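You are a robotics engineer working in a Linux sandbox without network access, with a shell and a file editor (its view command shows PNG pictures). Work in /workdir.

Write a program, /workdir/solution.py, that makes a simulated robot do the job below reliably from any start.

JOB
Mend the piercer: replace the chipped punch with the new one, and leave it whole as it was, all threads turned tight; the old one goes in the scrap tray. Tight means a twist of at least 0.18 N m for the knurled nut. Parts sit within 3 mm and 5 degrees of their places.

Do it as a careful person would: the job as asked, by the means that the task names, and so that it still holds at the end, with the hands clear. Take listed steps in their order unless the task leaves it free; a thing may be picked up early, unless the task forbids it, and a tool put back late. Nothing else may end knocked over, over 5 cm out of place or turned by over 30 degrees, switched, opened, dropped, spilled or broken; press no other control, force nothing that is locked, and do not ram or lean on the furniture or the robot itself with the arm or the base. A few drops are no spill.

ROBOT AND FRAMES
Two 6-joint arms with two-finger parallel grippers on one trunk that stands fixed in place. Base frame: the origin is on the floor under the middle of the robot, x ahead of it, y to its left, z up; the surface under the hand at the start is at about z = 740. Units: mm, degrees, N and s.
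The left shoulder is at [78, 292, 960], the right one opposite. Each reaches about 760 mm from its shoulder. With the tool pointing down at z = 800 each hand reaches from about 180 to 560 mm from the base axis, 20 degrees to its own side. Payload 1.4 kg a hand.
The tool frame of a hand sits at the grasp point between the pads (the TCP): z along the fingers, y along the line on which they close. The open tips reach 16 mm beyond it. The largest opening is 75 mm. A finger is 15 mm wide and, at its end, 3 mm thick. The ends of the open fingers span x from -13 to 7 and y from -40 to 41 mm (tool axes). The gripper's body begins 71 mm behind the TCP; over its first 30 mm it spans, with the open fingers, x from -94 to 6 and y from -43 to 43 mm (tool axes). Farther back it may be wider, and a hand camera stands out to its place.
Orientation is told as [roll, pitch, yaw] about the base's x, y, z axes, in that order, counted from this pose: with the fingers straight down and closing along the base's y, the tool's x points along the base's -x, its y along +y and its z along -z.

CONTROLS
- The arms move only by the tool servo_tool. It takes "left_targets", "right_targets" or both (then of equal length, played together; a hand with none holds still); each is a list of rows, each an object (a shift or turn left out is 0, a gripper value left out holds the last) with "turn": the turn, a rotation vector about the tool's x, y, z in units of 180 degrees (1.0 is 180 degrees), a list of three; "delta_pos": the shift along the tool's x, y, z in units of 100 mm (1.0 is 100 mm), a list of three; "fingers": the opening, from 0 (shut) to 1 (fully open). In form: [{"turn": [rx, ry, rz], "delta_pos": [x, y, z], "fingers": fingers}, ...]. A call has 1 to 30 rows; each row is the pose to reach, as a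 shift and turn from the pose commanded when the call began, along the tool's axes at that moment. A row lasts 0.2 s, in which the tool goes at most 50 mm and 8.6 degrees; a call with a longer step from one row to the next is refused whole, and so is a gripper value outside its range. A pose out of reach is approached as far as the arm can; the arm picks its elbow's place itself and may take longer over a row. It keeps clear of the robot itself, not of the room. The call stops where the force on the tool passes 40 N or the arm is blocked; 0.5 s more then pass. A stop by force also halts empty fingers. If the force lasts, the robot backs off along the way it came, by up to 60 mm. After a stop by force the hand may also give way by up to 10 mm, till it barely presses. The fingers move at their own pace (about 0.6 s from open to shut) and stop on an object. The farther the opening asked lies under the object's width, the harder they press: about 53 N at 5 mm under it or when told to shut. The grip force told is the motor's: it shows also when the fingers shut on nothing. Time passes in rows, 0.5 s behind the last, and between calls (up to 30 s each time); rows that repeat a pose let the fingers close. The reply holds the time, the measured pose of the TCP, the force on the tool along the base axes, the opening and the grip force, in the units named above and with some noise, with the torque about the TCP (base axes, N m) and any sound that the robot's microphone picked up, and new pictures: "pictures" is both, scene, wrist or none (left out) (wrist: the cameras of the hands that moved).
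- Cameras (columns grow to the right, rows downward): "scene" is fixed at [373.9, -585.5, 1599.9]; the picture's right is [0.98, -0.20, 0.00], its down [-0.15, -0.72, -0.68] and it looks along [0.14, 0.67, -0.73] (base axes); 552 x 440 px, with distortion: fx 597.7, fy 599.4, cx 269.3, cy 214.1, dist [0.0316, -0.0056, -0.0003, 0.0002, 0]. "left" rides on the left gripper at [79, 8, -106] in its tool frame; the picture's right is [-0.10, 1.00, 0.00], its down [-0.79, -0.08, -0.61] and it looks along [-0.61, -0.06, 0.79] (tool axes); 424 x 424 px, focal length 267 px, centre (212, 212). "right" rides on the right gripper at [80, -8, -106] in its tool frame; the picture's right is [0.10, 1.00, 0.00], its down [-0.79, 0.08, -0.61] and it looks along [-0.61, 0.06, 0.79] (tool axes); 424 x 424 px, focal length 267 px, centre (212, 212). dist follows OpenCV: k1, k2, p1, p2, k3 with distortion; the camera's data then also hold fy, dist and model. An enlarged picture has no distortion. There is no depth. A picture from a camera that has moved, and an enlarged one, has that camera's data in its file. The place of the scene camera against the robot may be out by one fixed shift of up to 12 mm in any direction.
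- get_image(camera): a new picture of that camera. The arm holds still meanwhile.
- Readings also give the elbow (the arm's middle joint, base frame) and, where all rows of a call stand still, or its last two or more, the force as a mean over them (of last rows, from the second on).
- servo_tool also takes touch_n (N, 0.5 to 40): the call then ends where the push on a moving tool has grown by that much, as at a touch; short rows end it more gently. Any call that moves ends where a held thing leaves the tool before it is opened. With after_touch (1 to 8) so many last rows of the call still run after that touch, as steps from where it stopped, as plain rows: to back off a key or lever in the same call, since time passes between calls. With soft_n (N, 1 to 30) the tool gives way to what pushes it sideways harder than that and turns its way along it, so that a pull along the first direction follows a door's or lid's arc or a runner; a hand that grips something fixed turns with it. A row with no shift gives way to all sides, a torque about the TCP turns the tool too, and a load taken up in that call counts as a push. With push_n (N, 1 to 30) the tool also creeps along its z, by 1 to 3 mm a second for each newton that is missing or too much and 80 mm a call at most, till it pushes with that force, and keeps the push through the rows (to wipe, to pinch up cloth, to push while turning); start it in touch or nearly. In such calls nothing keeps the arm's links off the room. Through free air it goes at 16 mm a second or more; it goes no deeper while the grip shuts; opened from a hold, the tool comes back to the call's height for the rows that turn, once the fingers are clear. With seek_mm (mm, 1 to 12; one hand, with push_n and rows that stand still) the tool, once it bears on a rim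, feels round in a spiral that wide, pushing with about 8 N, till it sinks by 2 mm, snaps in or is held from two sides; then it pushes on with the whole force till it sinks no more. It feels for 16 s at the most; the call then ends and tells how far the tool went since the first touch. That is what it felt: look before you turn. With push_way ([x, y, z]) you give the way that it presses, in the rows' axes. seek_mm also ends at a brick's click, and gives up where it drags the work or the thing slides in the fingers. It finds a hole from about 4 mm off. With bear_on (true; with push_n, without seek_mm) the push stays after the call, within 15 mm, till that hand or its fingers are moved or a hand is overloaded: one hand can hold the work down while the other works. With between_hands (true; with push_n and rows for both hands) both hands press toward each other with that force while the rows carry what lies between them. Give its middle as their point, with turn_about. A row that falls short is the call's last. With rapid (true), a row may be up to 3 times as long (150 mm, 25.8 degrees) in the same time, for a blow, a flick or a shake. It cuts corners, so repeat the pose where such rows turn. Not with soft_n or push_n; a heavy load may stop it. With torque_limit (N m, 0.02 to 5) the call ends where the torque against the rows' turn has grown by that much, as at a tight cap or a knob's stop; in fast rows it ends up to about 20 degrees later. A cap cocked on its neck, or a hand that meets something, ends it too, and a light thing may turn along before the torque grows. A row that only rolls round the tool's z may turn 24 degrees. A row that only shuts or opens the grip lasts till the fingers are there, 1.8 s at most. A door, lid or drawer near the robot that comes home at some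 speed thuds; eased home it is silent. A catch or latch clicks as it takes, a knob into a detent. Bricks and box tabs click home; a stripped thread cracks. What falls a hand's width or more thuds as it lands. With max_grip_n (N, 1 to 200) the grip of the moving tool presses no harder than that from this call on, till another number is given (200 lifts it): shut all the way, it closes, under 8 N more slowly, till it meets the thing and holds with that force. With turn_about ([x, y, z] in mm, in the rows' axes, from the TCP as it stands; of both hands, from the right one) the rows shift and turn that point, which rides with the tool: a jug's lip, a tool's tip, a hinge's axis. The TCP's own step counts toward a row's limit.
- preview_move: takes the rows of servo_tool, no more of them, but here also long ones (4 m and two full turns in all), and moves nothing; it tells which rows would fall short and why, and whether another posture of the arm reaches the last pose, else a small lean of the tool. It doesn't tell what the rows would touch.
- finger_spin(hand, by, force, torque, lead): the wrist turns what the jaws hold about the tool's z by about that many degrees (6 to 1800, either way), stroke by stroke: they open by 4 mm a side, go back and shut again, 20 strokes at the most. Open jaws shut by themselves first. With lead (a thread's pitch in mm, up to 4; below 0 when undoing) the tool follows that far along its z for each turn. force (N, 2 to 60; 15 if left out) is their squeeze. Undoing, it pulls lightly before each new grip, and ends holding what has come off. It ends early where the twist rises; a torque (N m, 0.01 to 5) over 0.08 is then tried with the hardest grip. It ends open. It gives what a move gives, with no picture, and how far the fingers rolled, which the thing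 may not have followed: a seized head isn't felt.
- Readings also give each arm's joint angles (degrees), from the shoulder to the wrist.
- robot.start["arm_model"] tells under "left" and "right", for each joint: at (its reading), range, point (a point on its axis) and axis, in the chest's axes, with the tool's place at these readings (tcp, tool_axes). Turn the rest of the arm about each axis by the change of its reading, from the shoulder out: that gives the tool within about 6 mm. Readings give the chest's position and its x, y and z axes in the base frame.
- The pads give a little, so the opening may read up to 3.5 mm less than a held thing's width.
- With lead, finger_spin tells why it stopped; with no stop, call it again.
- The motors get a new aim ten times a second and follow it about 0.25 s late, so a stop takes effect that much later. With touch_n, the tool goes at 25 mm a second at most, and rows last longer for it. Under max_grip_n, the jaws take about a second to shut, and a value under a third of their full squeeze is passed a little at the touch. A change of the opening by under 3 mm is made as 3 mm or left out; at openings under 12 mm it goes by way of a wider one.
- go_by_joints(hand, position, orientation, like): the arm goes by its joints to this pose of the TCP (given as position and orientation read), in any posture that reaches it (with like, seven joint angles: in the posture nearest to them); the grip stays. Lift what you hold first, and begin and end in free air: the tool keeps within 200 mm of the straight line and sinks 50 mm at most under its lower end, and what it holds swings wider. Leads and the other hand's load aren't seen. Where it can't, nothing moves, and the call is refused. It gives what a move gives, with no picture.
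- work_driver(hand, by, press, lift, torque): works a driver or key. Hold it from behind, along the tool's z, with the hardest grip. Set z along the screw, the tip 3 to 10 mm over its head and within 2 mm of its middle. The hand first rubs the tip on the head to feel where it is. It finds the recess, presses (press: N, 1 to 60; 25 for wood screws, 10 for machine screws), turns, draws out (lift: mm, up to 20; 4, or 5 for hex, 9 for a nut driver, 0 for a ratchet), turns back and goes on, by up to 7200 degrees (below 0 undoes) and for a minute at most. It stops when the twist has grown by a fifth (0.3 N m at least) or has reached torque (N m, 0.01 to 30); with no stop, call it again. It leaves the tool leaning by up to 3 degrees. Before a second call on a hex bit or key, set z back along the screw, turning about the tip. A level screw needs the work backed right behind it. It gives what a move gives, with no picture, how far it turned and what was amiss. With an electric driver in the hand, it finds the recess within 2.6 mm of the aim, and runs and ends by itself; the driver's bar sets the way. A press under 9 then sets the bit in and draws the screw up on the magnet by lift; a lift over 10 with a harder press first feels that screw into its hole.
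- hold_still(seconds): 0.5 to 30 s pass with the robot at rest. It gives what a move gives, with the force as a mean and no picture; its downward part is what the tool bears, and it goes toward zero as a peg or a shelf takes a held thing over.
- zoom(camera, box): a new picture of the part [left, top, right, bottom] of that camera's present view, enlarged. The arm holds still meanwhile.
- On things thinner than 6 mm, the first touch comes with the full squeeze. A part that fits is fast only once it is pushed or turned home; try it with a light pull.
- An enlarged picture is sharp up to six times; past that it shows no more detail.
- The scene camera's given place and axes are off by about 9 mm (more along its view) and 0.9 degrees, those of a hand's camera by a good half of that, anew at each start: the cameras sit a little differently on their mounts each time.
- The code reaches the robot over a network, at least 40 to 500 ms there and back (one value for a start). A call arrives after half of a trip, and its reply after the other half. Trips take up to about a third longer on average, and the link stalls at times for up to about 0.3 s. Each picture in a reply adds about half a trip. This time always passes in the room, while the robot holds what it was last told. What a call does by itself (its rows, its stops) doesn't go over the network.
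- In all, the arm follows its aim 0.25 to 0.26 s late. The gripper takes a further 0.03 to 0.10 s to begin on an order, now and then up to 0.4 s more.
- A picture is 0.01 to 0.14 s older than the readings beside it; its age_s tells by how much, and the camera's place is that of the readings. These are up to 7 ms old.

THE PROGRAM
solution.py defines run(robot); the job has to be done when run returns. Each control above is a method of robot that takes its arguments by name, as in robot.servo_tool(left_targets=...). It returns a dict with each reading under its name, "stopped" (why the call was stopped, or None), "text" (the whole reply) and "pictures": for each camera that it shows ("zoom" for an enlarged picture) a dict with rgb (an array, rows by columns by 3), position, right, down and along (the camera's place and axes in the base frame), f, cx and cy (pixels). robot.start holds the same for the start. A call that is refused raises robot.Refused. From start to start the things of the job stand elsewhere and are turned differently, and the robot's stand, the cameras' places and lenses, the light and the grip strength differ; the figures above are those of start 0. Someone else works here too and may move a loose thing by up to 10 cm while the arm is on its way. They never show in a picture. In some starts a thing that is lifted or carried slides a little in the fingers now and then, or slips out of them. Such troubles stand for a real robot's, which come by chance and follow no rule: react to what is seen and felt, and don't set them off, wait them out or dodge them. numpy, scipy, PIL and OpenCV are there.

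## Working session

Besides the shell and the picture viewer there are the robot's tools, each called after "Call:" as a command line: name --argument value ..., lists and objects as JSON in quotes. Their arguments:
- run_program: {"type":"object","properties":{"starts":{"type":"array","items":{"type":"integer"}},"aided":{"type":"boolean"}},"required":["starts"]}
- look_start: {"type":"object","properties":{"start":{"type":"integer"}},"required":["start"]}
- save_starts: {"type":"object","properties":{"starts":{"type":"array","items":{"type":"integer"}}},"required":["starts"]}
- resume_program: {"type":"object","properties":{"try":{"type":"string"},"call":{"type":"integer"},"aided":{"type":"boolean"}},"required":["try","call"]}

Start 0 reads:
t: 0.0
left_position: [278.4, 185.6, 1022.1]
left_orientation: [-0.6, -0.4, -0.1]
left_force: [0.4, 0.2, 0.1]
left_wrist_torque: [0.02, -0.01, 0.0]
left_gripper_width: 75.0
left_finger_force: 0.1
left_joint angles: [23.3, 3.2, 0.0, 91.7, 84.6, 89.6, 23.2]
left_elbow: [92.1, 286.0, 1224.0]
right_position: [284.6, -429.6, 971.4]
right_orientation: [-0.9, 0.6, -0.3]
right_force: [0.7, 0.8, 0.9]
right_wrist_torque: [-0.04, 0.01, 0.03]
right_gripper_width: 75.0
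right_finger_force: 0.2
right_joint angles: [-25.2, 5.8, 0.0, 100.5, 73.8, 91.1, -24.9]
right_elbow: [102.1, -319.9, 1223.1]
chest position: [0.0, -0.1, 960.3]
chest axes: [[1.0, 0.0, 0.0], [0.0, 1.0, 0.0], [0.0, 0.0, 1.0]]
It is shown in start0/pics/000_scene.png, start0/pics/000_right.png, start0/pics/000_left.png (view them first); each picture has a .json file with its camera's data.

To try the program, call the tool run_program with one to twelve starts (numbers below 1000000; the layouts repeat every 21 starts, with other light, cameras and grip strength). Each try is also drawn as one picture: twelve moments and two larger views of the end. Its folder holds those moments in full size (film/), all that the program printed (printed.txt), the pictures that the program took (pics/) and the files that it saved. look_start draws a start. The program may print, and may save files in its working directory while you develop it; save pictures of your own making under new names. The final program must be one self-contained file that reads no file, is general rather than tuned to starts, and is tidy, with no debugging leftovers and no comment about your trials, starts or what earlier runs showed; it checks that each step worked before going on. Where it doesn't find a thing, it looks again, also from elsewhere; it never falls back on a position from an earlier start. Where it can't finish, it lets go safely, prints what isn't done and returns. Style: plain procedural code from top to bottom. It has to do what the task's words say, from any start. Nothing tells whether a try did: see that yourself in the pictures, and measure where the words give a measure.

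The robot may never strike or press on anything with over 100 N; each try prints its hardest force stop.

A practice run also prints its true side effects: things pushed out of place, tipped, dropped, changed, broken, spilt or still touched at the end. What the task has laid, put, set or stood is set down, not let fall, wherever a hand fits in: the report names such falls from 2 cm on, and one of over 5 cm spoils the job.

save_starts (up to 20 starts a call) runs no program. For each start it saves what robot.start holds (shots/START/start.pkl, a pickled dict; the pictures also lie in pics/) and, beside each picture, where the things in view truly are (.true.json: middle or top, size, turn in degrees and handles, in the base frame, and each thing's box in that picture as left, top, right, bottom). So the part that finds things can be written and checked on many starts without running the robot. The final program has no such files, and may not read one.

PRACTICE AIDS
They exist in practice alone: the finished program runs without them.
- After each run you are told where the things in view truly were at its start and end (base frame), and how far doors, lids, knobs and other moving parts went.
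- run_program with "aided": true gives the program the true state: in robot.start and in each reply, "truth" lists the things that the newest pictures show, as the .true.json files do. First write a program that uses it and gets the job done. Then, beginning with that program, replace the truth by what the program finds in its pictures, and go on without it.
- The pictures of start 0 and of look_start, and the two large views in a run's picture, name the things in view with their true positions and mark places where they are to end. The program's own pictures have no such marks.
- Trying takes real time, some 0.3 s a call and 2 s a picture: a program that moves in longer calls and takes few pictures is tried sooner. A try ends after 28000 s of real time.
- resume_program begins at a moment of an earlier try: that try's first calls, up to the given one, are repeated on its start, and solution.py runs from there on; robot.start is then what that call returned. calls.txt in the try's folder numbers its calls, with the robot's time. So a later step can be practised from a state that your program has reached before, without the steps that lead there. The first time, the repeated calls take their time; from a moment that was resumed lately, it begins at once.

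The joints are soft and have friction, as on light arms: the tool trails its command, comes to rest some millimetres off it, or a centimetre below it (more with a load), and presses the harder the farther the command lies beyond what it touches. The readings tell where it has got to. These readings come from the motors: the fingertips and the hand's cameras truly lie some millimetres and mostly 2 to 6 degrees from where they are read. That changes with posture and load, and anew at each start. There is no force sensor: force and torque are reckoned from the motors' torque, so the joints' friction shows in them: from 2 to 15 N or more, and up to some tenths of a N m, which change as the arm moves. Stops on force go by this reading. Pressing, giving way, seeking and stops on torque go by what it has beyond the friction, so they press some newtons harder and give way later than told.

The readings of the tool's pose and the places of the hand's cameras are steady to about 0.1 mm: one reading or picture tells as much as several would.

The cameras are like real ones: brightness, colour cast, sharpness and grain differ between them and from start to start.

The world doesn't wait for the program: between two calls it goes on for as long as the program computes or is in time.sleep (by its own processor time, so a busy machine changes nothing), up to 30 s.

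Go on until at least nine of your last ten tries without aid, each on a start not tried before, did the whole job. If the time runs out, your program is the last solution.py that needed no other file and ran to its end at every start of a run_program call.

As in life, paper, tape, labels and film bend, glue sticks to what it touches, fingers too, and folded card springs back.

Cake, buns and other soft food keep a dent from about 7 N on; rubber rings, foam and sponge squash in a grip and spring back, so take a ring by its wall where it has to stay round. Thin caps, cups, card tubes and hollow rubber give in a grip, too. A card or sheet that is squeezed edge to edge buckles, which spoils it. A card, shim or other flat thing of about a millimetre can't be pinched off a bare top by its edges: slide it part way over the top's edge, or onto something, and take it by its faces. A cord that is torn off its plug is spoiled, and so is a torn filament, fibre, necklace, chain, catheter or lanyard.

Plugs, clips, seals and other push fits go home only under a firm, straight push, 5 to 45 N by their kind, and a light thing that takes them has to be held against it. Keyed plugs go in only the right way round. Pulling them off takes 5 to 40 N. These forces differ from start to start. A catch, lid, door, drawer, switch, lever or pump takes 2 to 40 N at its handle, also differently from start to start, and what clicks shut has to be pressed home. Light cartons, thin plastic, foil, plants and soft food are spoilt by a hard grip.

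```bash
cd /workdir; ls -laR . | head -50; cat start0/pics/*.json; nproc; free -g; python3 -c "import cv2,scipy,numpy;print(cv2.__version__,scipy.__version__,numpy.__version__)"
```

```text
.:
total 16
drwxr-xr-x  4 agent agent 4096 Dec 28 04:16 .
drwxr-xr-x 22 root  root  4096 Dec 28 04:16 ..
drwxr-xr-x  2 agent agent 4096 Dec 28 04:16 pics
drwxr-xr-x  3 agent agent 4096 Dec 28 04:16 start0

./pics:
total 8
drwxr-xr-x 2 agent agent 4096 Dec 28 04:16 .
drwxr-xr-x 4 agent agent 4096 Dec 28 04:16 ..

./start0:
total 12
drwxr-xr-x 3 agent agent 4096 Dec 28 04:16 .
drwxr-xr-x 4 agent agent 4096 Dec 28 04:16 ..
drwxr-xr-x 2 agent agent 4096 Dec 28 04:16 pics

./start0/pics:
total 868
drwxr-xr-x 2 agent agent   4096 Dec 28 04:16 .
drwxr-xr-x 3 agent agent   4096 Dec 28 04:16 ..
-rw-r--r-- 1 agent agent    197 Jan  1  1970 000_left.json
-rw-r--r-- 1 agent agent 254881 Jan  1  1970 000_left.png
-rw-r--r-- 1 agent agent    196 Jan  1  1970 000_right.json
-rw-r--r-- 1 agent agent 252182 Jan  1  1970 000_right.png
-rw-r--r-- 1 agent agent    275 Jan  1  1970 000_scene.json
-rw-r--r-- 1 agent agent 354046 Jan  1  1970 000_scene.png
{"position": [198.4, 194.8, 1127.6], "right": [0.0993, 0.995, -0.0105], "down": [0.7831, -0.0716, 0.6178], "along": [0.6139, -0.0695, -0.7863], "f": 267.1, "cx": 212.0, "cy": 212.0, "age_s": 0.043}{"position": [206.2, -435.6, 1079.0], "right": [-0.092, 0.9957, -0.0155], "down": [0.7938, 0.0827, 0.6025], "along": [0.6012, 0.0432, -0.7979], "f": 267.1, "cx": 212.0, "cy": 212.0, "age_s": 0.03}{"position": [373.9, -585.5, 1599.9], "right": [0.9797, -0.2005, 0.0], "down": [-0.1472, -0.7192, -0.679], "along": [0.1362, 0.6652, -0.7341], "f": 597.7, "cx": 269.3, "cy": 214.1, "fy": 599.4, "dist": [0.0316, -0.0056, -0.0003, 0.0002, 0], "model": "radial", "age_s":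 0.101}2
               total        used        free      shared  buff/cache   available
Mem:               3           0           3           0           0           3
Swap:              0           0           0
4.12.0 1.16.1 2.3.5
```

View /workdir/start0/pics/000_scene.png

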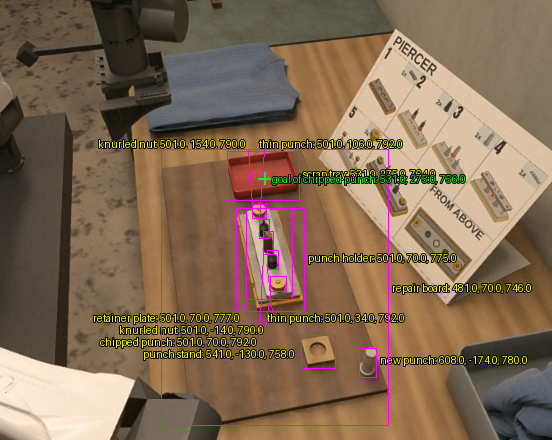

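View /workdir/start0/pics/000_right.png

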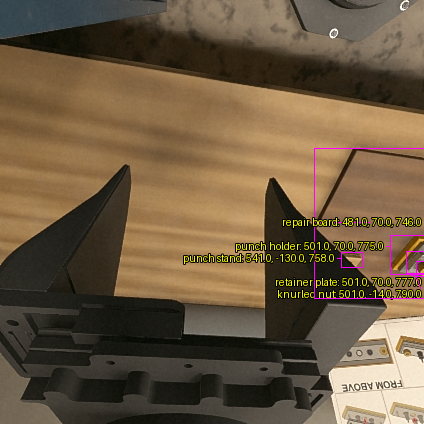

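View /workdir/start0/pics/000_left.png

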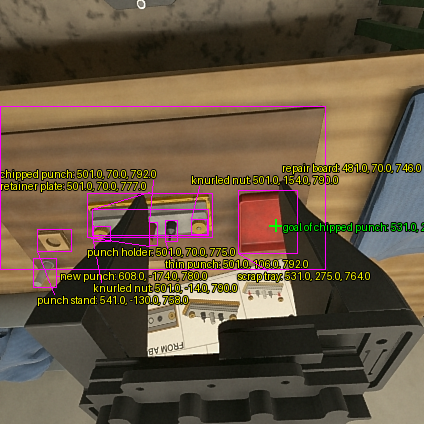

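Call:
save_starts --starts '[0,1,2,3,4,5,6,7,8,9,10,11,12,13,14,15,16,17,18,19]'

```text
shots/0: start.pkl, pics/000_scene.true.json, pics/000_right.true.json, pics/000_left.true.json
shots/1: start.pkl, pics/000_scene.true.json, pics/000_right.true.json, pics/000_left.true.json
shots/2: start.pkl, pics/000_scene.true.json, pics/000_right.true.json, pics/000_left.true.json
shots/3: start.pkl, pics/000_scene.true.json, pics/000_right.true.json, pics/000_left.true.json
shots/4: start.pkl, pics/000_scene.true.json, pics/000_right.true.json, pics/000_left.true.json
shots/5: start.pkl, pics/000_scene.true.json, pics/000_right.true.json, pics/000_left.true.json
shots/6: start.pkl, pics/000_scene.true.json, pics/000_right.true.json, pics/000_left.true.json
shots/7: start.pkl, pics/000_scene.true.json, pics/000_right.true.json, pics/000_left.true.json
shots/8: start.pkl, pics/000_scene.true.json, pics/000_right.true.json, pics/000_left.true.json
shots/9: start.pkl, pics/000_scene.true.json, pics/000_right.true.json, pics/000_left.true.json
shots/10: start.pkl, pics/000_scene.true.json, pics/000_right.true.json, pics/000_left.true.json
shots/11: start.pkl, pics/000_scene.true.json, pics/000_right.true.json, pics/000_left.true.json
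shots/12: start.pkl, pics/000_scene.true.json, pics/000_right.true.json, pics/000_left.true.json
shots/13: start.pkl, pics/000_scene.true.json, pics/000_right.true.json, pics/000_left.true.json
shots/14: start.pkl, pics/000_scene.true.json, pics/000_right.true.json, pics/000_left.true.json
shots/15: start.pkl, pics/000_scene.true.json, pics/000_right.true.json, pics/000_left.true.json
shots/16: start.pkl, pics/000_scene.true.json, pics/000_right.true.json, pics/000_left.true.json
shots/17: start.pkl, pics/000_scene.true.json, pics/000_right.true.json, pics/000_left.true.json
shots/18: start.pkl, pics/000_scene.true.json, pics/000_right.true.json, pics/000_left.true.json
shots/19: start.pkl, pics/000_scene.true.json, pics/000_right.true.json, pics/000_left.true.json
```

Call:
look_start --start 1

```text
t: 0.0
left_position: [307.1, 127.8, 974.0]
left_orientation: [-1.2, -0.2, -0.4]
left_force: [-0.1, -0.5, -0.4]
left_wrist_torque: [0.01, 0.02, -0.02]
left_gripper_width: 75.0
left_finger_force: 0.0
left_joint angles: [30.2, 13.7, 0.0, 90.5, 75.0, 89.1, 29.9]
left_elbow: [130.9, 258.1, 1216.2]
right_position: [275.3, -443.4, 970.9]
right_orientation: [0.0, 0.9, -0.2]
right_force: [-0.4, 0.7, -0.9]
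right_wrist_torque: [0.03, -0.02, 0.0]
right_gripper_width: 75.0
right_finger_force: 0.1
right_joint angles: [-28.7, 6.0, 0.0, 100.5, 74.3, 90.5, -28.5]
right_elbow: [101.9, -323.0, 1223.0]
chest position: [0.1, -0.0, 960.0]
chest axes: [[1.0, 0.0, 0.0], [0.0, 1.0, 0.0], [0.0, 0.0, 1.0]]
pictures: runs/002_start1/pics/000_scene.png, runs/002_start1/pics/000_right.png, runs/002_start1/pics/000_left.png
```

```bash
cd /workdir; cat shots/0/pics/000_scene.true.json; echo; python3 -c "
import pickle
d=pickle.load(open('shots/0/start.pkl','rb'))
for k,v in d.items():
    if k=='pictures':
        for c,p in v.items(): print(c,{a:(b if a!='rgb' else b.shape) for a,b in p.items()})
    else: print(k,':',v)
"; ls shots/0/pics
```

```text
{"time_s": 0.0, "things": [{"name": "thin punch", "centre": [501.0, 106.0, 792.0], "size": [24.0, 24.0, 56.0], "yaw": -90.0, "tilt": 0, "foot_top_z": [764.0, 820.0], "box": [259, 219, 269, 238]}, {"name": "thin punch", "centre": [501.0, 34.0, 792.0], "size": [24.0, 24.0, 56.0], "yaw": -90.0, "tilt": 0, "foot_top_z": [764.0, 820.0], "box": [267, 250, 278, 269]}, {"name": "new punch", "centre": [608.0, -174.0, 780.0], "size": [24.0, 24.0, 56.0], "yaw": -130.0, "tilt": 0, "foot_top_z": [752.0, 808.0], "box": [359, 348, 376, 377]}, {"name": "retainer plate", "centre": [501.0, 70.0, 777.0], "size": [196.0, 44.0, 10.0], "yaw": -90.0, "tilt": 0, "foot_top_z": [772.0, 782.0], "box": [246, 208, 292, 299]}, {"name": "knurled nut", "centre": [501.0, 154.0, 790.0], "size": [26.0, 26.0, 15.0], "yaw": -90.0, "tilt": 0, "foot_top_z": [782.0, 797.0], "box": [252, 204, 266, 218]}, {"name": "knurled nut", "centre": [501.0, -14.0, 790.0], "size": [26.0, 26.0, 15.0], "yaw": -90.0, "tilt": 0, "foot_top_z": [782.0, 797.0], "box": [270, 276, 286, 291]}, {"name": "chipped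 punch", "centre": [501.0, 70.0, 792.0], "size": [24.0, 24.0, 56.0], "yaw": -90.0, "tilt": 0, "foot_top_z": [764.0, 820.0], "box": [263, 231, 273, 254]}, {"name": "scrap tray", "top": [531.0, 275.0, 756.0], "size": [90.0, 120.0], "yaw": 90.0}, {"name": "repair board", "centre": [481.0, 70.0, 746.0], "size": [560.0, 300.0, 12.0], "yaw": -90.0, "tilt": 0, "foot_top_z": [740.0, 752.0], "box": [161, 149, 388, 425]}, {"name": "punch holder", "centre": [501.0, 70.0, 775.0], "size": [210.0, 80.0, 46.0], "yaw": -90.0, "tilt": 0, "foot_top_z": [752.0, 798.0], "box": [236, 208, 304, 311]}, {"name": "scrap tray", "centre": [531.0, 275.0, 764.0], "size": [100.0, 130.0, 25.0], "yaw": -90.0, "tilt": 0, "foot_top_z": [752.0, 777.0], "box": [227, 151, 299, 200]}, {"name": "punch stand", "centre": [541.0, -130.0, 758.0], "size": [44.0, 44.0, 12.0], "yaw": -90.0, "tilt": 0, "foot_top_z": [752.0, 764.0], "box": [301, 335, 335, 368]}]}
stopped : None
text : t: 0.0
left_position: [278.4, 185.6, 1022.1]
left_orientation: [-0.6, -0.4, -0.1]
left_force: [0.4, 0.2, 0.1]
left_wrist_torque: [0.02, -0.01, 0.0]
left_gripper_width: 75.0
left_finger_force: 0.1
left_joint angles: [23.3, 3.2, 0.0, 91.7, 84.6, 89.6, 23.2]
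left_elbow: [92.1, 286.0, 1224.0]
right_position: [284.6, -429.6, 971.4]
right_orientation: [-0.9, 0.6, -0.3]
right_force: [0.7, 0.8, 0.9]
right_wrist_torque: [-0.04, 0.01, 0.03]
right_gripper_width: 75.0
right_finger_force: 0.2
right_joint angles: [-25.2, 5.8, 0.0, 100.5, 73.8, 91.1, -24.9]
right_elbow: [102.1, -319.9, 1223.1]
chest position: [0.0, -0.1, 960.3]
chest axes: [[1.0, 0.0, 0.0], [0.0, 1.0, 0.0], [0.0, 0.0, 1.0]]
t : 0.0
left_position : [278.4, 185.6, 1022.1]
left_orientation : [-0.6, -0.4, -0.1]
left_force : [0.4, 0.2, 0.1]
left_wrist_torque : [0.02, -0.01, 0.0]
left_gripper_width : 75.0
left_finger_force : 0.1
left_joint angles : [23.3, 3.2, 0.0, 91.7, 84.6, 89.6, 23.2]
left_elbow : [92.1, 286.0, 1224.0]
right_position : [284.6, -429.6, 971.4]
right_orientation : [-0.9, 0.6, -0.3]
right_force : [0.7, 0.8, 0.9]
right_wrist_torque : [-0.04, 0.01, 0.03]
right_gripper_width : 75.0
right_finger_force : 0.2
right_joint angles : [-25.2, 5.8, 0.0, 100.5, 73.8, 91.1, -24.9]
right_elbow : [102.1, -319.9, 1223.1]
chest position : [0.0, -0.1, 960.3]
chest axes : [[1.0, 0.0, 0.0], [0.0, 1.0, 0.0], [0.0, 0.0, 1.0]]
scene {'position': array([ 373.9, -585.5, 1599.9]), 'right': array([ 0.9797, -0.2005,  0.    ]), 'down': array([-0.1472, -0.7192, -0.679 ]), 'along': array([ 0.1362,  0.6652, -0.7341]), 'f': 597.7, 'cx': 269.3, 'cy': 214.1, 'fy': 599.4, 'dist': array([ 0.0316, -0.0056, -0.0003,  0.0002,  0.    ]), 'model': 'radial', 'age_s': 0.101, 'rgb': (440, 552, 3)}
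right {'position': array([ 206.2, -435.6, 1079. ]), 'right': array([-0.092 ,  0.9957, -0.0155]), 'down': array([0.7938, 0.0827, 0.6025]), 'along': array([ 0.6012,  0.0432, -0.7979]), 'f': 267.1, 'cx': 212.0, 'cy': 212.0, 'age_s': 0.03, 'rgb': (424, 424, 3)}
left {'position': array([ 198.4,  194.8, 1127.6]), 'right': array([ 0.0993,  0.995 , -0.0105]), 'down': array([ 0.7831, -0.0716,  0.6178]), 'along': array([ 0.6139, -0.0695, -0.7863]), 'f': 267.1, 'cx': 212.0, 'cy': 212.0, 'age_s': 0.043, 'rgb': (424, 424, 3)}
arm_model : {'left': {'at': [23.34, 3.17, 0.01, 91.66, 84.6, 89.6, 23.23], 'range': [[-148.0, 173.0], [-88.0, 118.0], [0.0, 0.0], [2.0, 175.0], [-88.0, 88.0], [2.0, 178.0], [-118.0, 118.0]], 'point': [[60.0, 300.0, -40.9], [78.4, 292.1, 0.0], [78.4, 292.1, 0.0], [91.8, 286.3, 263.6], [320.6, 187.5, 302.7], [357.5, 171.6, 229.1], [321.5, 186.9, 193.4]], 'axis': [[0.0, 0.0, -1.0], [0.3962, 0.9181, 0.0], [0.0, 0.0, 0.0], [0.3962, 0.9181, 0.0], [0.3962, 0.9181, 0.0], [0.9181, -0.3962, 0.0098], [-0.0062, 0.0103, 0.9999]], 'slides': [False, False, False, False, False, False, False], 'tcp': [278.3, 185.6, 62.2], 'tool_axes': [[-1.0, 0.0019, -0.0063], [0.002, 0.9999, -0.0103], [0.0062, -0.0103, -0.9999]]}, 'right': {'at': [-25.23, 5.85, 0.0, 100.51, 73.8, 91.08, -24.89], 'range': [[-148.0, 173.0], [-88.0, 118.0], [0.0, 0.0], [2.0, 175.0], [-88.0, 88.0], [2.0, 178.0], [-118.0, 118.0]], 'point': [[60.0, -300.0, -40.9], [78.1, -308.5, 0.0], [78.1, -308.5, 0.0], [102.4, -320.0, 262.6], [330.4, -427.4, 251.2], [365.9, -444.1, 177.1], [329.8, -427.9, 141.9]], 'axis': [[0.0, 0.0, 1.0], [0.4262, 0.9046, 0.0], [0.0, 0.0, 0.0], [0.4262, 0.9046, 0.0], [0.4262, 0.9046, 0.0], [-0.9046, 0.4262, 0.0027], [-0.0105, -0.0159, -0.9998]], 'slides': [False, False, False, False, False, False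, False], 'tcp': [284.5, -429.7, 11.4], 'tool_axes': [[-0.9999, 0.0059, 0.0104], [0.0058, 0.9999, -0.016], [-0.0105, -0.0159, -0.9998]]}}
000_left.json
000_left.png
000_left.true.json
000_right.json
000_right.png
000_right.true.json
000_scene.json
000_scene.png
000_scene.true.json
```

```bash
cd /workdir; mkdir -p mine; python3 -c "
import pickle,cv2,numpy as np
ims=[]
for i in range(20):
    d=pickle.load(open(f'shots/{i}/start.pkl','rb'))
    im=d['pictures']['scene']['rgb'][:,:,::-1].copy()
    cv2.putText(im,str(i),(5,25),0,1,(0,255,255),2)
    print(im.shape)
    ims.append(cv2.resize(im,(552,440)))
for k in range(2):
    s=ims[k*9:k*9+9]
    cv2.imwrite(f'mine/sheet{k}.png',np.vstack([np.hstack(s[r*3:r*3+3]) for r in range(3)]))
"
```

```text
(440, 552, 3)
(440, 552, 3)
(440, 552, 3)
(440, 552, 3)
(440, 552, 3)
(440, 552, 3)
(440, 552, 3)
(440, 552, 3)
(440, 552, 3)
(440, 552, 3)
(440, 552, 3)
(440, 552, 3)
(440, 552, 3)
(440, 552, 3)
(440, 552, 3)
(440, 552, 3)
(440, 552, 3)
(440, 552, 3)
(440, 552, 3)
(440, 552, 3)
```

View /workdir/mine/sheet0.png

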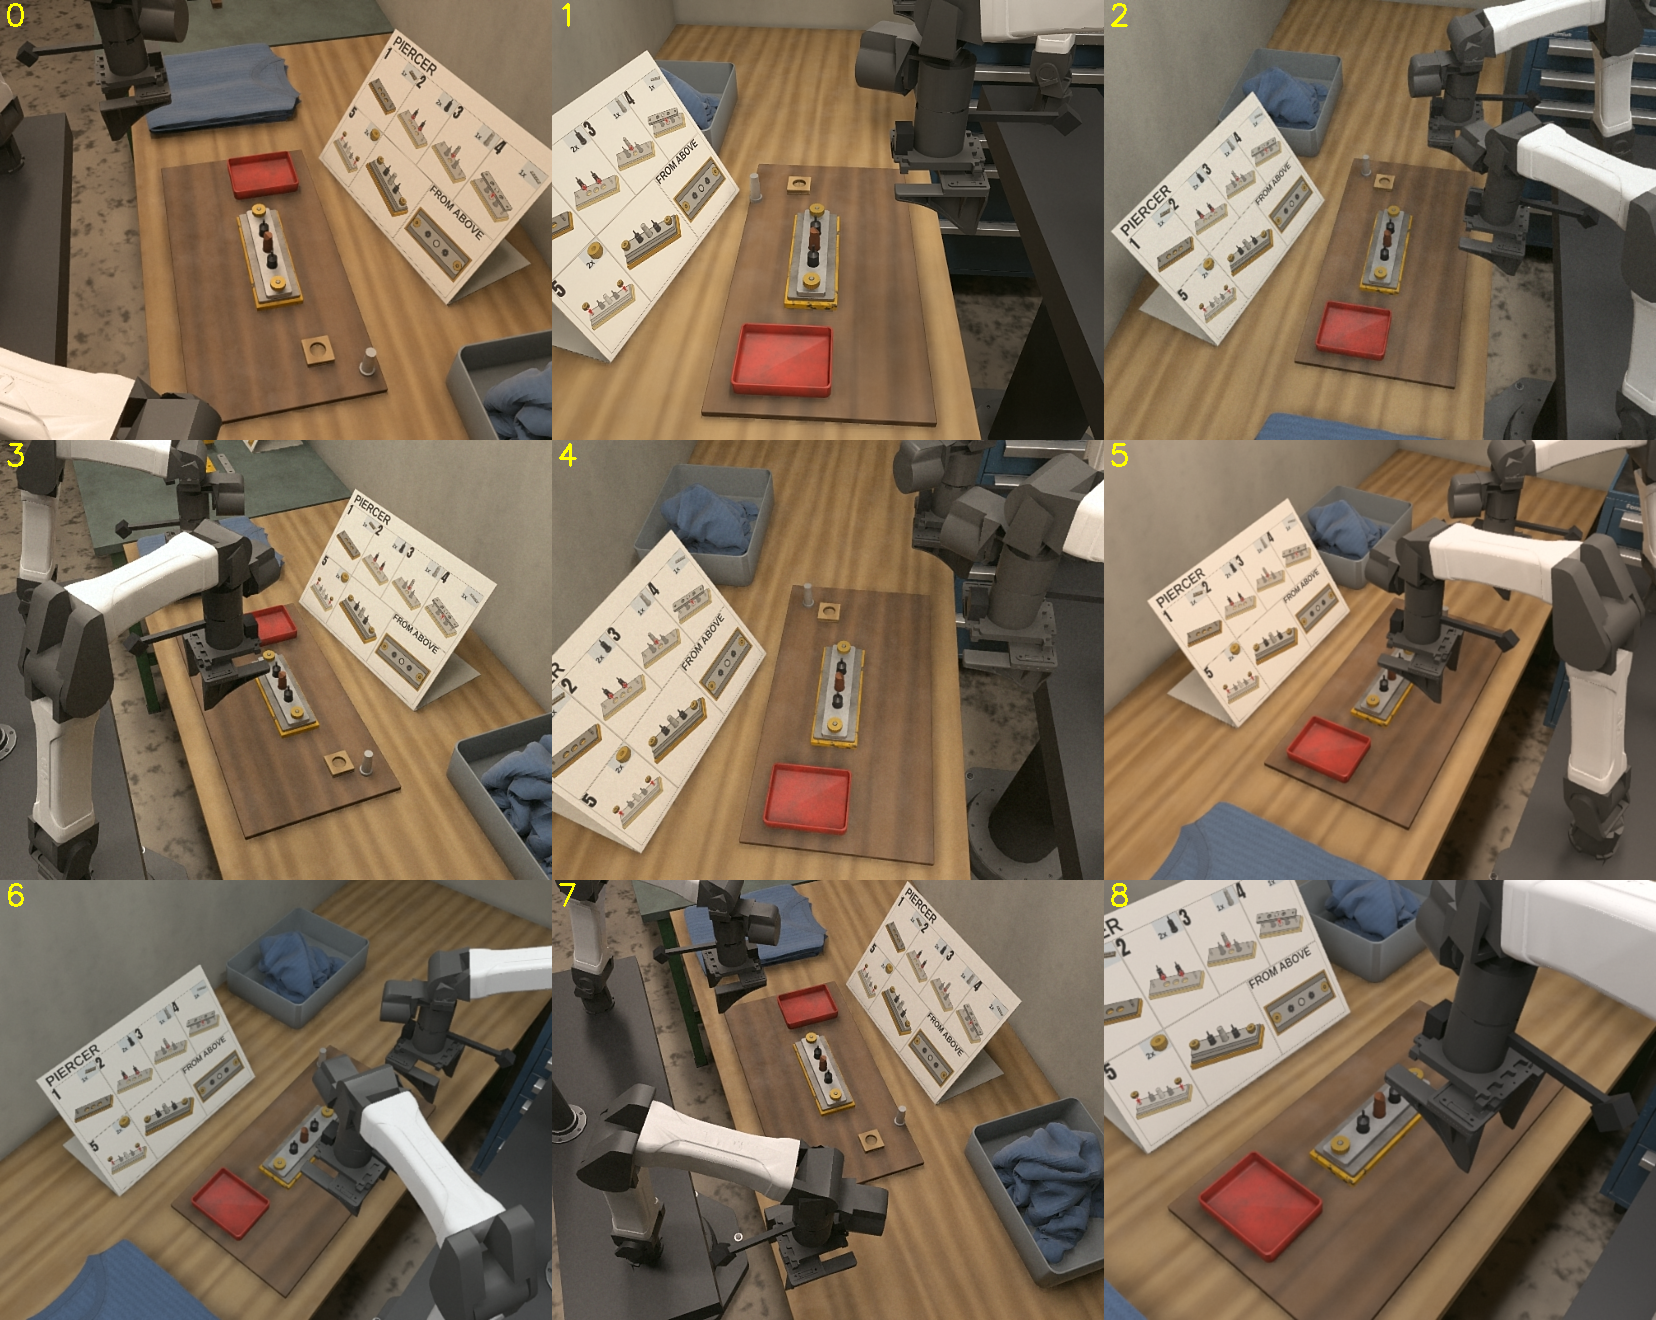

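View /workdir/mine/sheet1.png

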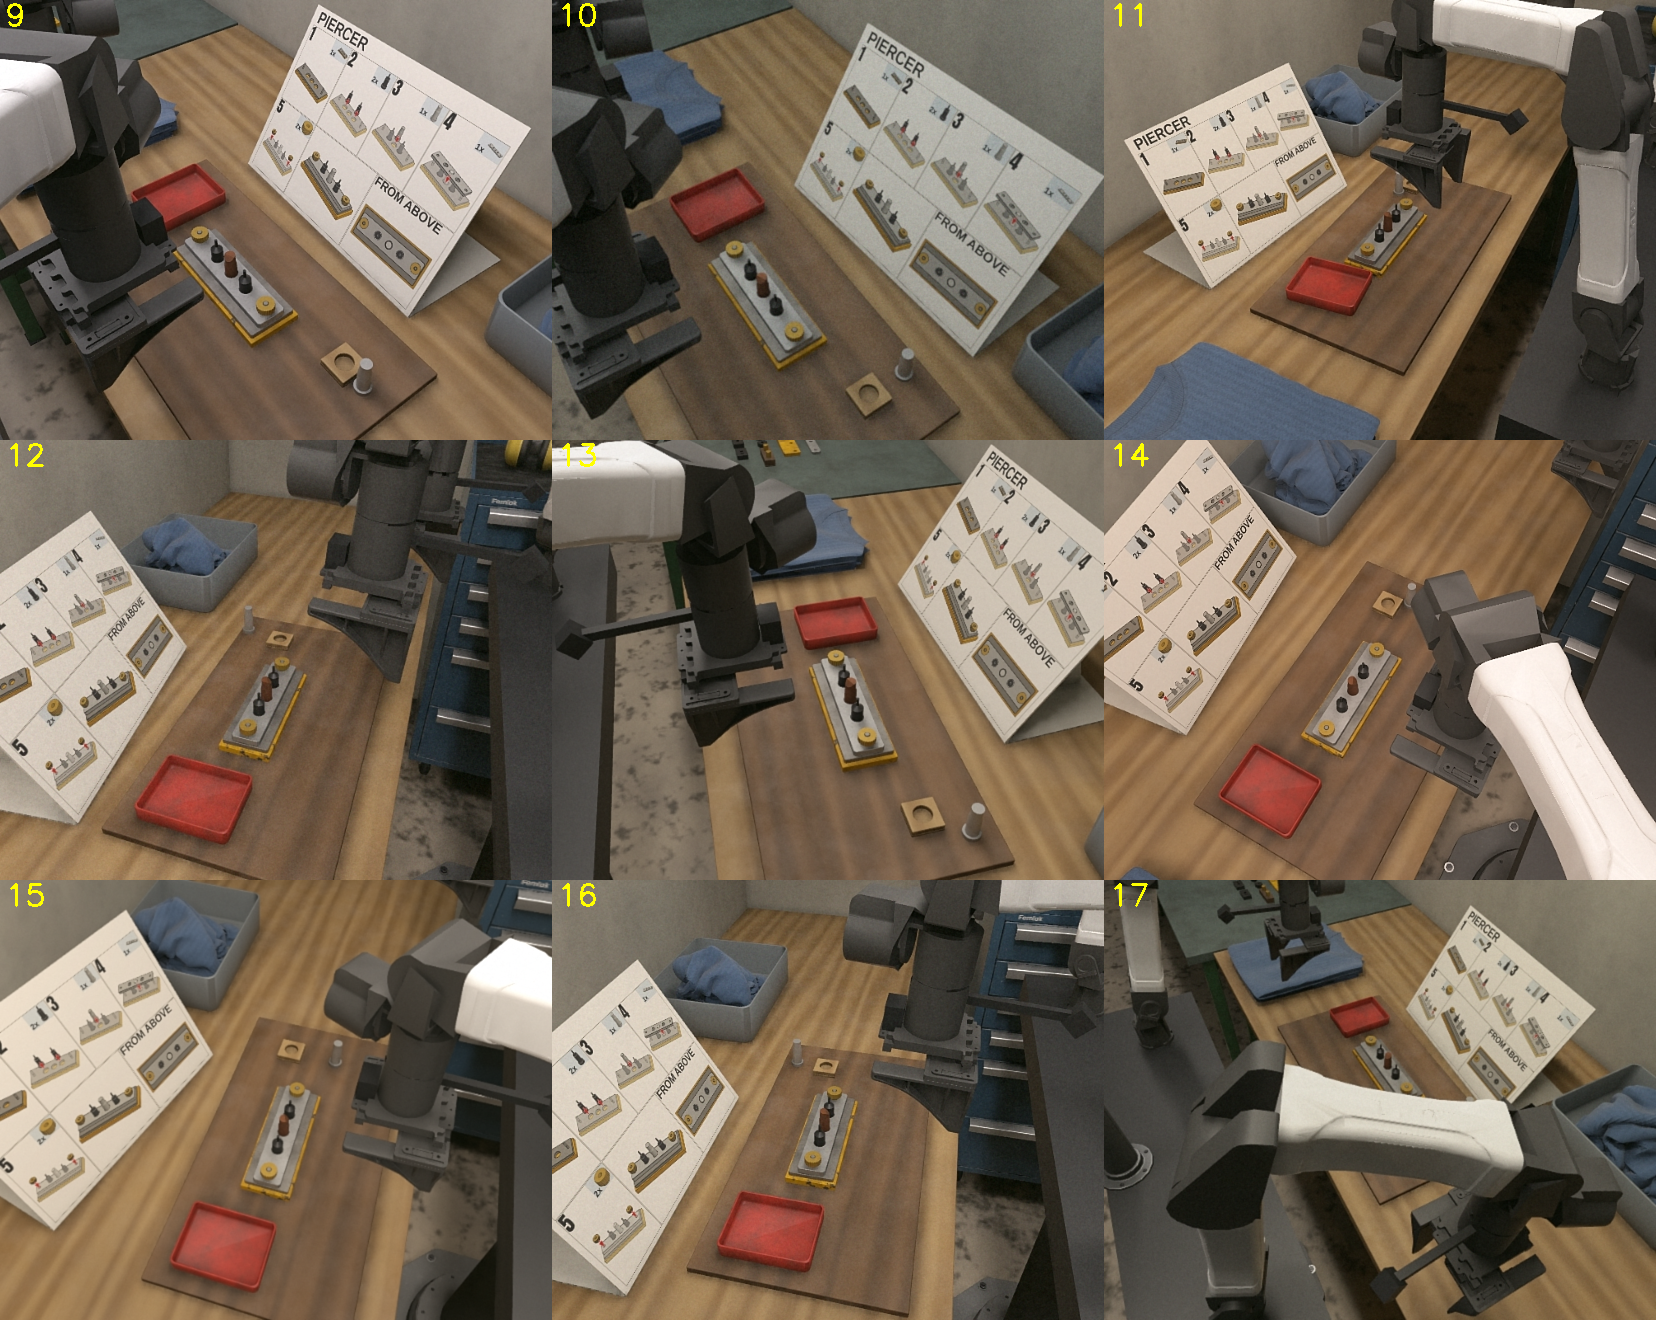

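Call:
save_starts --starts '[20,21,22,23,24,25,26,27,28,29,30,31,32,33,34,35,36,37,38,39]'

```text
shots/20: start.pkl, pics/000_scene.true.json, pics/000_right.true.json, pics/000_left.true.json
shots/21: start.pkl, pics/000_scene.true.json, pics/000_right.true.json, pics/000_left.true.json
shots/22: start.pkl, pics/000_scene.true.json, pics/000_right.true.json, pics/000_left.true.json
shots/23: start.pkl, pics/000_scene.true.json, pics/000_right.true.json, pics/000_left.true.json
shots/24: start.pkl, pics/000_scene.true.json, pics/000_right.true.json, pics/000_left.true.json
shots/25: start.pkl, pics/000_scene.true.json, pics/000_right.true.json, pics/000_left.true.json
shots/26: start.pkl, pics/000_scene.true.json, pics/000_right.true.json, pics/000_left.true.json
shots/27: start.pkl, pics/000_scene.true.json, pics/000_right.true.json, pics/000_left.true.json
shots/28: start.pkl, pics/000_scene.true.json, pics/000_right.true.json, pics/000_left.true.json
shots/29: start.pkl, pics/000_scene.true.json, pics/000_right.true.json, pics/000_left.true.json
shots/30: start.pkl, pics/000_scene.true.json, pics/000_right.true.json, pics/000_left.true.json
shots/31: start.pkl, pics/000_scene.true.json, pics/000_right.true.json, pics/000_left.true.json
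shots/32: start.pkl, pics/000_scene.true.json, pics/000_right.true.json, pics/000_left.true.json
shots/33: start.pkl, pics/000_scene.true.json, pics/000_right.true.json, pics/000_left.true.json
shots/34: start.pkl, pics/000_scene.true.json, pics/000_right.true.json, pics/000_left.true.json
shots/35: start.pkl, pics/000_scene.true.json, pics/000_right.true.json, pics/000_left.true.json
shots/36: start.pkl, pics/000_scene.true.json, pics/000_right.true.json, pics/000_left.true.json
shots/37: start.pkl, pics/000_scene.true.json, pics/000_right.true.json, pics/000_left.true.json
shots/38: start.pkl, pics/000_scene.true.json, pics/000_right.true.json, pics/000_left.true.json
shots/39: start.pkl, pics/000_scene.true.json, pics/000_right.true.json, pics/000_left.true.json
```

```bash
cd /workdir; python3 -c "
import json,pickle,numpy as np
for i in range(40):
    th={}
    for c in ['scene','left','right']:
        for t in json.load(open(f'shots/{i}/pics/000_{c}.true.json'))['things']:
            if 'centre' in t: th[(t['name'],tuple(t['centre']))]=t
    d=pickle.load(open(f'shots/{i}/start.pkl','rb'))
    s=''
    for n in ['punch holder','new punch','punch stand','scrap tray','repair board','chipped punch']:
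        for (m,c),t in th.items():
            if m==n: s+=f' {n[:7]}{[int(x) for x in c]}y{t[\"yaw\"]:.0f}'
    print(i,s,'L',d['left_position'],'R',d['right_position'], set(k[0] for k in th)-{'punch holder','new punch','punch stand','scrap tray','repair board','chipped punch','thin punch','knurled nut','retainer plate'})
"
```

```text
0  punch h[501, 70, 775]y-90 new pun[608, -174, 780]y-130 punch s[541, -130, 758]y-90 scrap t[531, 275, 764]y-90 repair [481, 70, 746]y-90 chipped[501, 70, 792]y-90 L [278.4, 185.6, 1022.1] R [284.6, -429.6, 971.4] set()
1  punch h[501, 20, 775]y-90 new pun[620, -138, 780]y-171 punch s[541, -180, 758]y-90 scrap t[531, 225, 764]y-90 repair [481, 20, 746]y-90 chipped[501, 20, 792]y-90 L [307.1, 127.8, 974.0] R [275.3, -443.4, 970.9] set()
2  punch h[501, -80, 775]y-90 new pun[590, -308, 780]y93 punch s[541, -280, 758]y-90 scrap t[531, 125, 764]y-90 repair [481, -80, 746]y-90 chipped[501, -80, 792]y-90 L [267.1, 52.1, 973.8] R [349.1, -191.7, 973.1] set()
3  punch h[501, 20, 775]y-90 new pun[583, -209, 780]y-108 punch s[541, -180, 758]y-90 scrap t[531, 225, 764]y-90 repair [481, 20, 746]y-90 chipped[501, 20, 792]y-90 L [344.5, 195.1, 973.8] R [310.2, -121.3, 1007.4] {'folded work shirt'}
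4  punch h[501, 20, 775]y-90 new pun[588, -204, 780]y-88 punch s[541, -180, 758]y-90 scrap t[531, 225, 764]y-90 repair [481, 20, 746]y-90 chipped[501, 20, 792]y-90 L [250.3, 107.0, 1026.0] R [312.5, -132.1, 977.2] set()
5  punch h[501, 70, 775]y-90 new pun[479, -158, 780]y-102 punch s[541, -130, 758]y-90 scrap t[531, 275, 764]y-90 repair [481, 70, 746]y-90 chipped[501, 70, 792]y-90 L [340.1, 203.2, 972.9] R [323.6, -92.4, 973.4] set()
6  punch h[501, 20, 775]y-90 new pun[606, -191, 780]y136 punch s[541, -180, 758]y-90 scrap t[531, 225, 764]y-90 repair [481, 20, 746]y-90 chipped[501, 20, 792]y-90 L [281.2, 174.7, 1022.9] R [306.3, -132.1, 973.0] set()
7  punch h[501, 20, 775]y-90 new pun[619, -153, 780]y146 punch s[541, -180, 758]y-90 scrap t[531, 225, 764]y-90 repair [481, 20, 746]y-90 chipped[501, 20, 792]y-90 L [306.8, 130.1, 973.8] R [273.2, -443.8, 970.8] set()
8  punch h[501, 70, 775]y-90 new pun[488, -148, 780]y26 punch s[541, -130, 758]y-90 scrap t[531, 275, 764]y-90 repair [481, 70, 746]y-90 chipped[501, 70, 792]y-90 L [297.2, 160.1, 972.7] R [284.7, -425.6, 970.7] set()
9  punch h[501, 70, 775]y-90 new pun[539, -167, 780]y91 punch s[541, -130, 758]y-90 scrap t[531, 275, 764]y-90 repair [481, 70, 746]y-90 chipped[501, 70, 792]y-90 L [322.2, 235.8, 972.5] R [258.5, -90.1, 1008.7] {'folded work shirt'}
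10  punch h[501, 20, 775]y-90 new pun[600, -180, 780]y-70 punch s[541, -180, 758]y-90 scrap t[531, 225, 764]y-90 repair [481, 20, 746]y-90 chipped[501, 20, 792]y-90 L [341.0, 204.7, 973.0] R [258.6, -94.7, 1018.7] {'folded work shirt'}
11  punch h[501, 70, 775]y-90 new pun[557, -96, 780]y16 punch s[541, -131, 758]y-91 scrap t[529, 246, 764]y98 repair [481, 70, 746]y-90 chipped[501, 70, 792]y-90 L [328.7, 225.4, 1029.4] R [285.6, -425.7, 969.4] set()
12  punch h[501, 120, 775]y-90 new pun[614, -100, 780]y5 punch s[541, -80, 758]y-90 scrap t[531, 325, 764]y-90 repair [481, 120, 746]y-90 chipped[501, 120, 792]y-90 L [303.5, 252.5, 1008.6] R [266.6, -67.3, 972.8] set()
13  punch h[501, 20, 775]y-90 new pun[593, -215, 780]y113 punch s[541, -180, 758]y-90 repair [481, 20, 746]y-90 chipped[501, 20, 792]y-90 L [251.1, 475.0, 1014.6] R [296.6, -140.5, 974.5] {'folded work shirt'}
14  punch h[501, -30, 775]y-90 new pun[506, -256, 780]y143 punch s[541, -230, 758]y-90 scrap t[531, 175, 764]y-90 repair [481, -30, 746]y-90 chipped[501, -30, 792]y-90 L [263.3, 76.6, 1020.9] R [257.8, -467.8, 971.1] set()
15  punch h[501, 20, 775]y-90 new pun[455, -179, 780]y80 punch s[541, -180, 758]y-90 scrap t[531, 225, 764]y-90 repair [481, 20, 746]y-90 chipped[501, 20, 792]y-90 L [300.6, 142.8, 1002.5] R [276.0, -446.2, 970.9] set()
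16  punch h[501, 70, 775]y-90 new pun[602, -138, 780]y-84 scrap t[531, 275, 764]y-90 repair [481, 70, 746]y-90 chipped[501, 70, 792]y-90 L [316.5, 240.3, 1013.7] R [286.2, -427.1, 1000.1] set()
17  punch h[501, 70, 775]y-90 new pun[596, -112, 780]y161 punch s[541, -130, 758]y-90 scrap t[531, 275, 764]y-90 repair [481, 70, 746]y-90 chipped[501, 70, 792]y-90 L [342.5, 276.7, 972.5] R [284.7, -423.4, 971.3] {'folded work shirt'}
18  punch h[501, 20, 775]y-90 new pun[471, -131, 780]y101 punch s[541, -180, 758]y-90 scrap t[618, 8, 764]y-166 repair [481, 20, 746]y-90 chipped[501, 20, 792]y-90 L [345.4, 193.4, 973.6] R [307.6, -132.3, 973.9] {'folded work shirt'}
19  punch h[551, 120, 775]y-90 new pun[553, -67, 780]y47 punch s[591, -80, 758]y-90 scrap t[581, 325, 764]y-90 repair [531, 120, 746]y-90 chipped[551, 120, 792]y-90 L [284.7, 181.0, 1029.0] R [269.1, -41.6, 974.3] set()
20  punch h[501, 20, 775]y-90 new pun[474, -197, 780]y-170 scrap t[531, 225, 764]y-90 repair [481, 20, 746]y-90 chipped[501, 20, 792]y-90 L [299.8, 143.9, 972.8] R [271.8, -447.0, 1000.5] set()
21  punch h[501, 70, 775]y-90 new pun[608, -174, 780]y-130 punch s[541, -130, 758]y-90 scrap t[531, 275, 764]y-90 repair [481, 70, 746]y-90 chipped[501, 70, 792]y-90 L [299.1, 148.1, 973.1] R [282.8, -428.4, 971.4] set()
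22  punch h[501, 20, 775]y-90 new pun[620, -138, 780]y-171 punch s[541, -180, 758]y-90 scrap t[531, 225, 764]y-90 repair [481, 20, 746]y-90 chipped[501, 20, 792]y-90 L [295.9, 152.8, 973.3] R [274.3, -442.8, 970.1] set()
23  punch h[501, -80, 775]y-90 new pun[590, -308, 780]y93 punch s[541, -280, 758]y-90 scrap t[531, 125, 764]y-90 repair [481, -80, 746]y-90 chipped[501, -80, 792]y-90 L [264.9, 64.3, 973.5] R [242.5, -484.4, 971.0] set()
24  punch h[501, 20, 775]y-90 new pun[583, -209, 780]y-108 punch s[541, -180, 758]y-90 scrap t[531, 225, 764]y-90 repair [481, 20, 746]y-90 chipped[501, 20, 792]y-90 L [296.4, 154.6, 973.7] R [316.7, -103.5, 974.0] set()
25  punch h[501, 20, 775]y-90 new pun[588, -204, 780]y-88 punch s[541, -180, 758]y-90 scrap t[531, 225, 764]y-90 repair [481, 20, 746]y-90 chipped[501, 20, 792]y-90 L [308.2, 134.6, 973.3] R [316.5, -111.0, 973.2] set()
26  punch h[501, 70, 775]y-90 new pun[479, -158, 780]y-102 punch s[541, -130, 758]y-90 scrap t[531, 275, 764]y-90 repair [481, 70, 746]y-90 chipped[501, 70, 792]y-90 L [344.2, 196.1, 973.0] R [286.1, -425.2, 1013.0] set()
27  punch h[501, 20, 775]y-90 new pun[606, -191, 780]y136 punch s[541, -180, 758]y-90 scrap t[531, 225, 764]y-90 repair [481, 20, 746]y-90 chipped[501, 20, 792]y-90 L [290.1, 158.6, 973.9] R [312.7, -116.6, 973.7] set()
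28  punch h[501, 20, 775]y-90 new pun[619, -153, 780]y146 punch s[541, -180, 758]y-90 scrap t[531, 225, 764]y-90 repair [481, 20, 746]y-90 chipped[501, 20, 792]y-90 L [347.6, 193.2, 973.2] R [311.0, -123.6, 973.6] {'folded work shirt'}
29  punch h[501, 70, 775]y-90 new pun[488, -148, 780]y26 punch s[541, -130, 758]y-90 scrap t[531, 275, 764]y-90 repair [481, 70, 746]y-90 chipped[501, 70, 792]y-90 L [314.7, 243.4, 1016.1] R [320.8, -89.0, 974.0] set()
30  punch h[501, 70, 775]y-90 new pun[539, -167, 780]y91 punch s[541, -130, 758]y-90 scrap t[531, 275, 764]y-90 repair [481, 70, 746]y-90 chipped[501, 70, 792]y-90 L [286.9, 175.6, 1020.6] R [284.6, -428.2, 969.4] set()
31  punch h[501, 20, 775]y-90 new pun[600, -180, 780]y-70 punch s[541, -180, 758]y-90 scrap t[531, 225, 764]y-90 repair [481, 20, 746]y-90 chipped[501, 20, 792]y-90 L [285.3, 172.9, 1020.9] R [310.5, -123.2, 974.6] set()
32  punch h[501, 70, 775]y-90 new pun[557, -95, 780]y16 punch s[541, -131, 758]y-91 scrap t[529, 246, 764]y98 repair [481, 70, 746]y-90 chipped[501, 70, 792]y-90 L [331.8, 221.0, 972.5] R [284.4, -424.8, 969.5] set()
33  punch h[501, 120, 775]y-90 new pun[614, -100, 780]y5 punch s[541, -80, 758]y-90 scrap t[531, 325, 764]y-90 repair [481, 120, 746]y-90 chipped[501, 120, 792]y-90 L [307.7, 251.6, 1014.3] R [267.0, -62.5, 972.9] set()
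34  punch h[501, 20, 775]y-90 new pun[593, -215, 780]y113 punch s[541, -180, 758]y-90 scrap t[531, 225, 764]y-90 repair [481, 20, 746]y-90 chipped[501, 20, 792]y-90 L [300.2, 142.5, 973.2] R [273.3, -449.4, 973.3] set()
35  punch h[501, -30, 775]y-90 new pun[506, -256, 780]y143 punch s[541, -230, 758]y-90 scrap t[531, 175, 764]y-90 repair [481, -30, 746]y-90 chipped[501, -30, 792]y-90 L [302.3, 139.8, 972.9] R [257.8, -467.8, 971.1] set()
36  punch h[501, 20, 775]y-90 new pun[455, -179, 780]y80 scrap t[531, 225, 764]y-90 repair [481, 20, 746]y-90 chipped[501, 20, 792]y-90 L [298.2, 149.2, 973.7] R [276.6, -445.3, 1012.5] set()
37  punch h[501, 70, 775]y-90 new pun[602, -138, 780]y-84 scrap t[531, 275, 764]y-90 repair [481, 70, 746]y-90 chipped[501, 70, 792]y-90 L [333.3, 216.7, 972.6] R [288.0, -427.6, 1004.8] set()
38  punch h[501, 70, 775]y-90 new pun[596, -112, 780]y161 punch s[541, -130, 758]y-90 scrap t[531, 275, 764]y-90 repair [481, 70, 746]y-90 chipped[501, 70, 792]y-90 L [329.6, 223.2, 973.4] R [284.2, -423.2, 971.1] {'folded work shirt'}
39  punch h[501, 20, 775]y-90 new pun[471, -131, 780]y101 punch s[541, -180, 758]y-90 scrap t[618, 8, 764]y-166 repair [481, 20, 746]y-90 chipped[501, 20, 792]y-90 L [302.2, 141.2, 973.4] R [302.8, -142.7, 1003.3] set()
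```

```bash
cd /workdir; cat > solution.py <<'EOF'
import numpy as np
def run(robot):
    print(dir(robot))
    for box in ([330,20,552,242],[380,140,552,312],[220,190,320,320],[290,320,400,390],[355,50,465,160],[420,100,530,210],[330,110,440,220]):
        r=robot.zoom(camera='scene',box=box)
        print(r['text']); print({k:(v if k!='rgb' else v.shape) for k,v in r['pictures']['zoom'].items()})
EOF
```

```text
(no output)
```

Call:
run_program --starts '[0]'

```text
start 0: the program ran to its end; ended at 5 s after 7 calls; force stops 0; side effects: none; picture: runs/004_start0/film.png
truly, at the start (base frame, mm): thin punch middle [501.0, 106.0, 792.0], turned -90.0 degrees; thin punch middle [501.0, 34.0, 792.0], turned -90.0 degrees; new punch middle [608.0, -174.0, 780.0], turned -130.0 degrees; retainer plate middle [501.0, 70.0, 777.0], turned -90.0 degrees; knurled nut middle [501.0, 154.0, 790.0], turned -90.0 degrees; knurled nut middle [501.0, -14.0, 790.0], turned -90.0 degrees; chipped punch middle [501.0, 70.0, 792.0], turned -90.0 degrees; scrap tray top [531.0, 275.0, 756.0], turned 90.0 degrees; repair board middle [481.0, 70.0, 746.0], turned -90.0 degrees; punch holder middle [501.0, 70.0, 775.0], turned -90.0 degrees; scrap tray middle [531.0, 275.0, 764.0], turned -90.0 degrees; punch stand middle [541.0, -130.0, 758.0], turned -90.0 degrees
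truly, at the end (base frame, mm): thin punch middle [501.0, 106.0, 792.0], turned -90.0 degrees; thin punch middle [501.0, 34.0, 792.0], turned -90.0 degrees; new punch middle [608.0, -174.0, 780.0], turned -130.0 degrees; retainer plate middle [501.0, 70.0, 777.0], turned -90.0 degrees; knurled nut middle [501.0, 154.0, 790.0], turned -90.0 degrees; knurled nut middle [501.0, -14.0, 790.0], turned -90.0 degrees; chipped punch middle [501.0, 70.0, 792.0], turned -90.0 degrees; scrap tray top [531.0, 275.0, 756.0], turned 90.0 degrees; repair board middle [481.0, 70.0, 746.0], turned -90.0 degrees; punch holder middle [501.0, 70.0, 775.0], turned -90.0 degrees; scrap tray middle [531.0, 275.0, 764.0], turned -90.0 degrees; punch stand middle [541.0, -130.0, 758.0], turned -90.0 degrees
 '__firstlineno__', '__format__', '__ge__', '__getattr__', '__getattribute__', '__getstate__', '__gt__', '__hash__', '__init__', '__init_subclass__', '__le__', '__lt__', '__module__', '__ne__', '__new__', '__reduce__', '__reduce_ex__', '__repr__', '__setattr__', '__sizeof__', '__static_attributes__', '__str__', '__subclasshook__', '__weakref__', '_answer', '_n', 'start']
2.01 times; it has an f, cx and cy of its own
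{'position': array([ 373.9, -585.5, 1599.9]), 'right': array([ 0.9797, -0.2005,  0.    ]), 'down': array([-0.1472, -0.7192, -0.679 ]), 'along': array([ 0.1362,  0.6652, -0.7341]), 'f': 1200.0, 'cx': -14.2, 'cy': 387.0, 'age_s': 0.075, 'rgb': (443, 552, 3)}
2.59 times; it has an f, cx and cy of its own
{'position': array([ 373.9, -585.5, 1599.9]), 'right': array([ 0.9797, -0.2005,  0.    ]), 'down': array([-0.1472, -0.7192, -0.679 ]), 'along': array([ 0.1362,  0.6652, -0.7341]), 'f': 1545.8, 'cx': -177.4, 'cy': 190.7, 'age_s': 0.106, 'rgb': (443, 552, 3)}
3.42 times; it has an f, cx and cy of its own
{'position': array([ 373.9, -585.5, 1599.9]), 'right': array([ 0.9797, -0.2005,  0.    ]), 'down': array([-0.1472, -0.7192, -0.679 ]), 'along': array([ 0.1362,  0.6652, -0.7341]), 'f': 2043.8, 'cx': 273.5, 'cy': 82.1, 'age_s': 0.075, 'rgb': (443, 552, 3)}
5.03 times; it has an f, cx and cy of its own
{'position': array([ 373.9, -585.5, 1599.9]), 'right': array([ 0.9797, -0.2005,  0.    ]), 'down': array([-0.1472, -0.7192, -0.679 ]), 'along': array([ 0.1362,  0.6652, -0.7341]), 'f': 3008.1, 'cx': -104.1, 'cy': -483.9, 'age_s': 0.073, 'rgb': (443, 552, 3)}
4.05 times; it has an f, cx and cy of its own
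{'position': array([ 373.9, -585.5, 1599.9]), 'right': array([ 0.9797, -0.2005,  0.    ]), 'down': array([-0.1472, -0.7192, -0.679 ]), 'along': array([ 0.1362,  0.6652, -0.7341]), 'f': 2418.9, 'cx': -291.4, 'cy': 660.1, 'age_s': 0.094, 'rgb': (443, 552, 3)}
4.05 times; it has an f, cx and cy of its own
{'position': array([ 373.9, -585.5, 1599.9]), 'right': array([ 0.9797, -0.2005,  0.    ]), 'down': array([-0.1472, -0.7192, -0.679 ]), 'along': array([ 0.1362,  0.6652, -0.7341]), 'f': 2420.7, 'cx': -552.9, 'cy': 459.1, 'age_s': 0.052, 'rgb': (443, 552, 3)}
4.04 times; it has an f, cx and cy of its own
{'position': array([ 373.9, -585.5, 1599.9]), 'right': array([ 0.9797, -0.2005,  0.    ]), 'down': array([-0.1472, -0.7192, -0.679 ]), 'along': array([ 0.1362,  0.6652, -0.7341]), 'f': 2417.1, 'cx': -190.8, 'cy': 419.0, 'age_s': 0.047, 'rgb': (443, 552, 3)}
```

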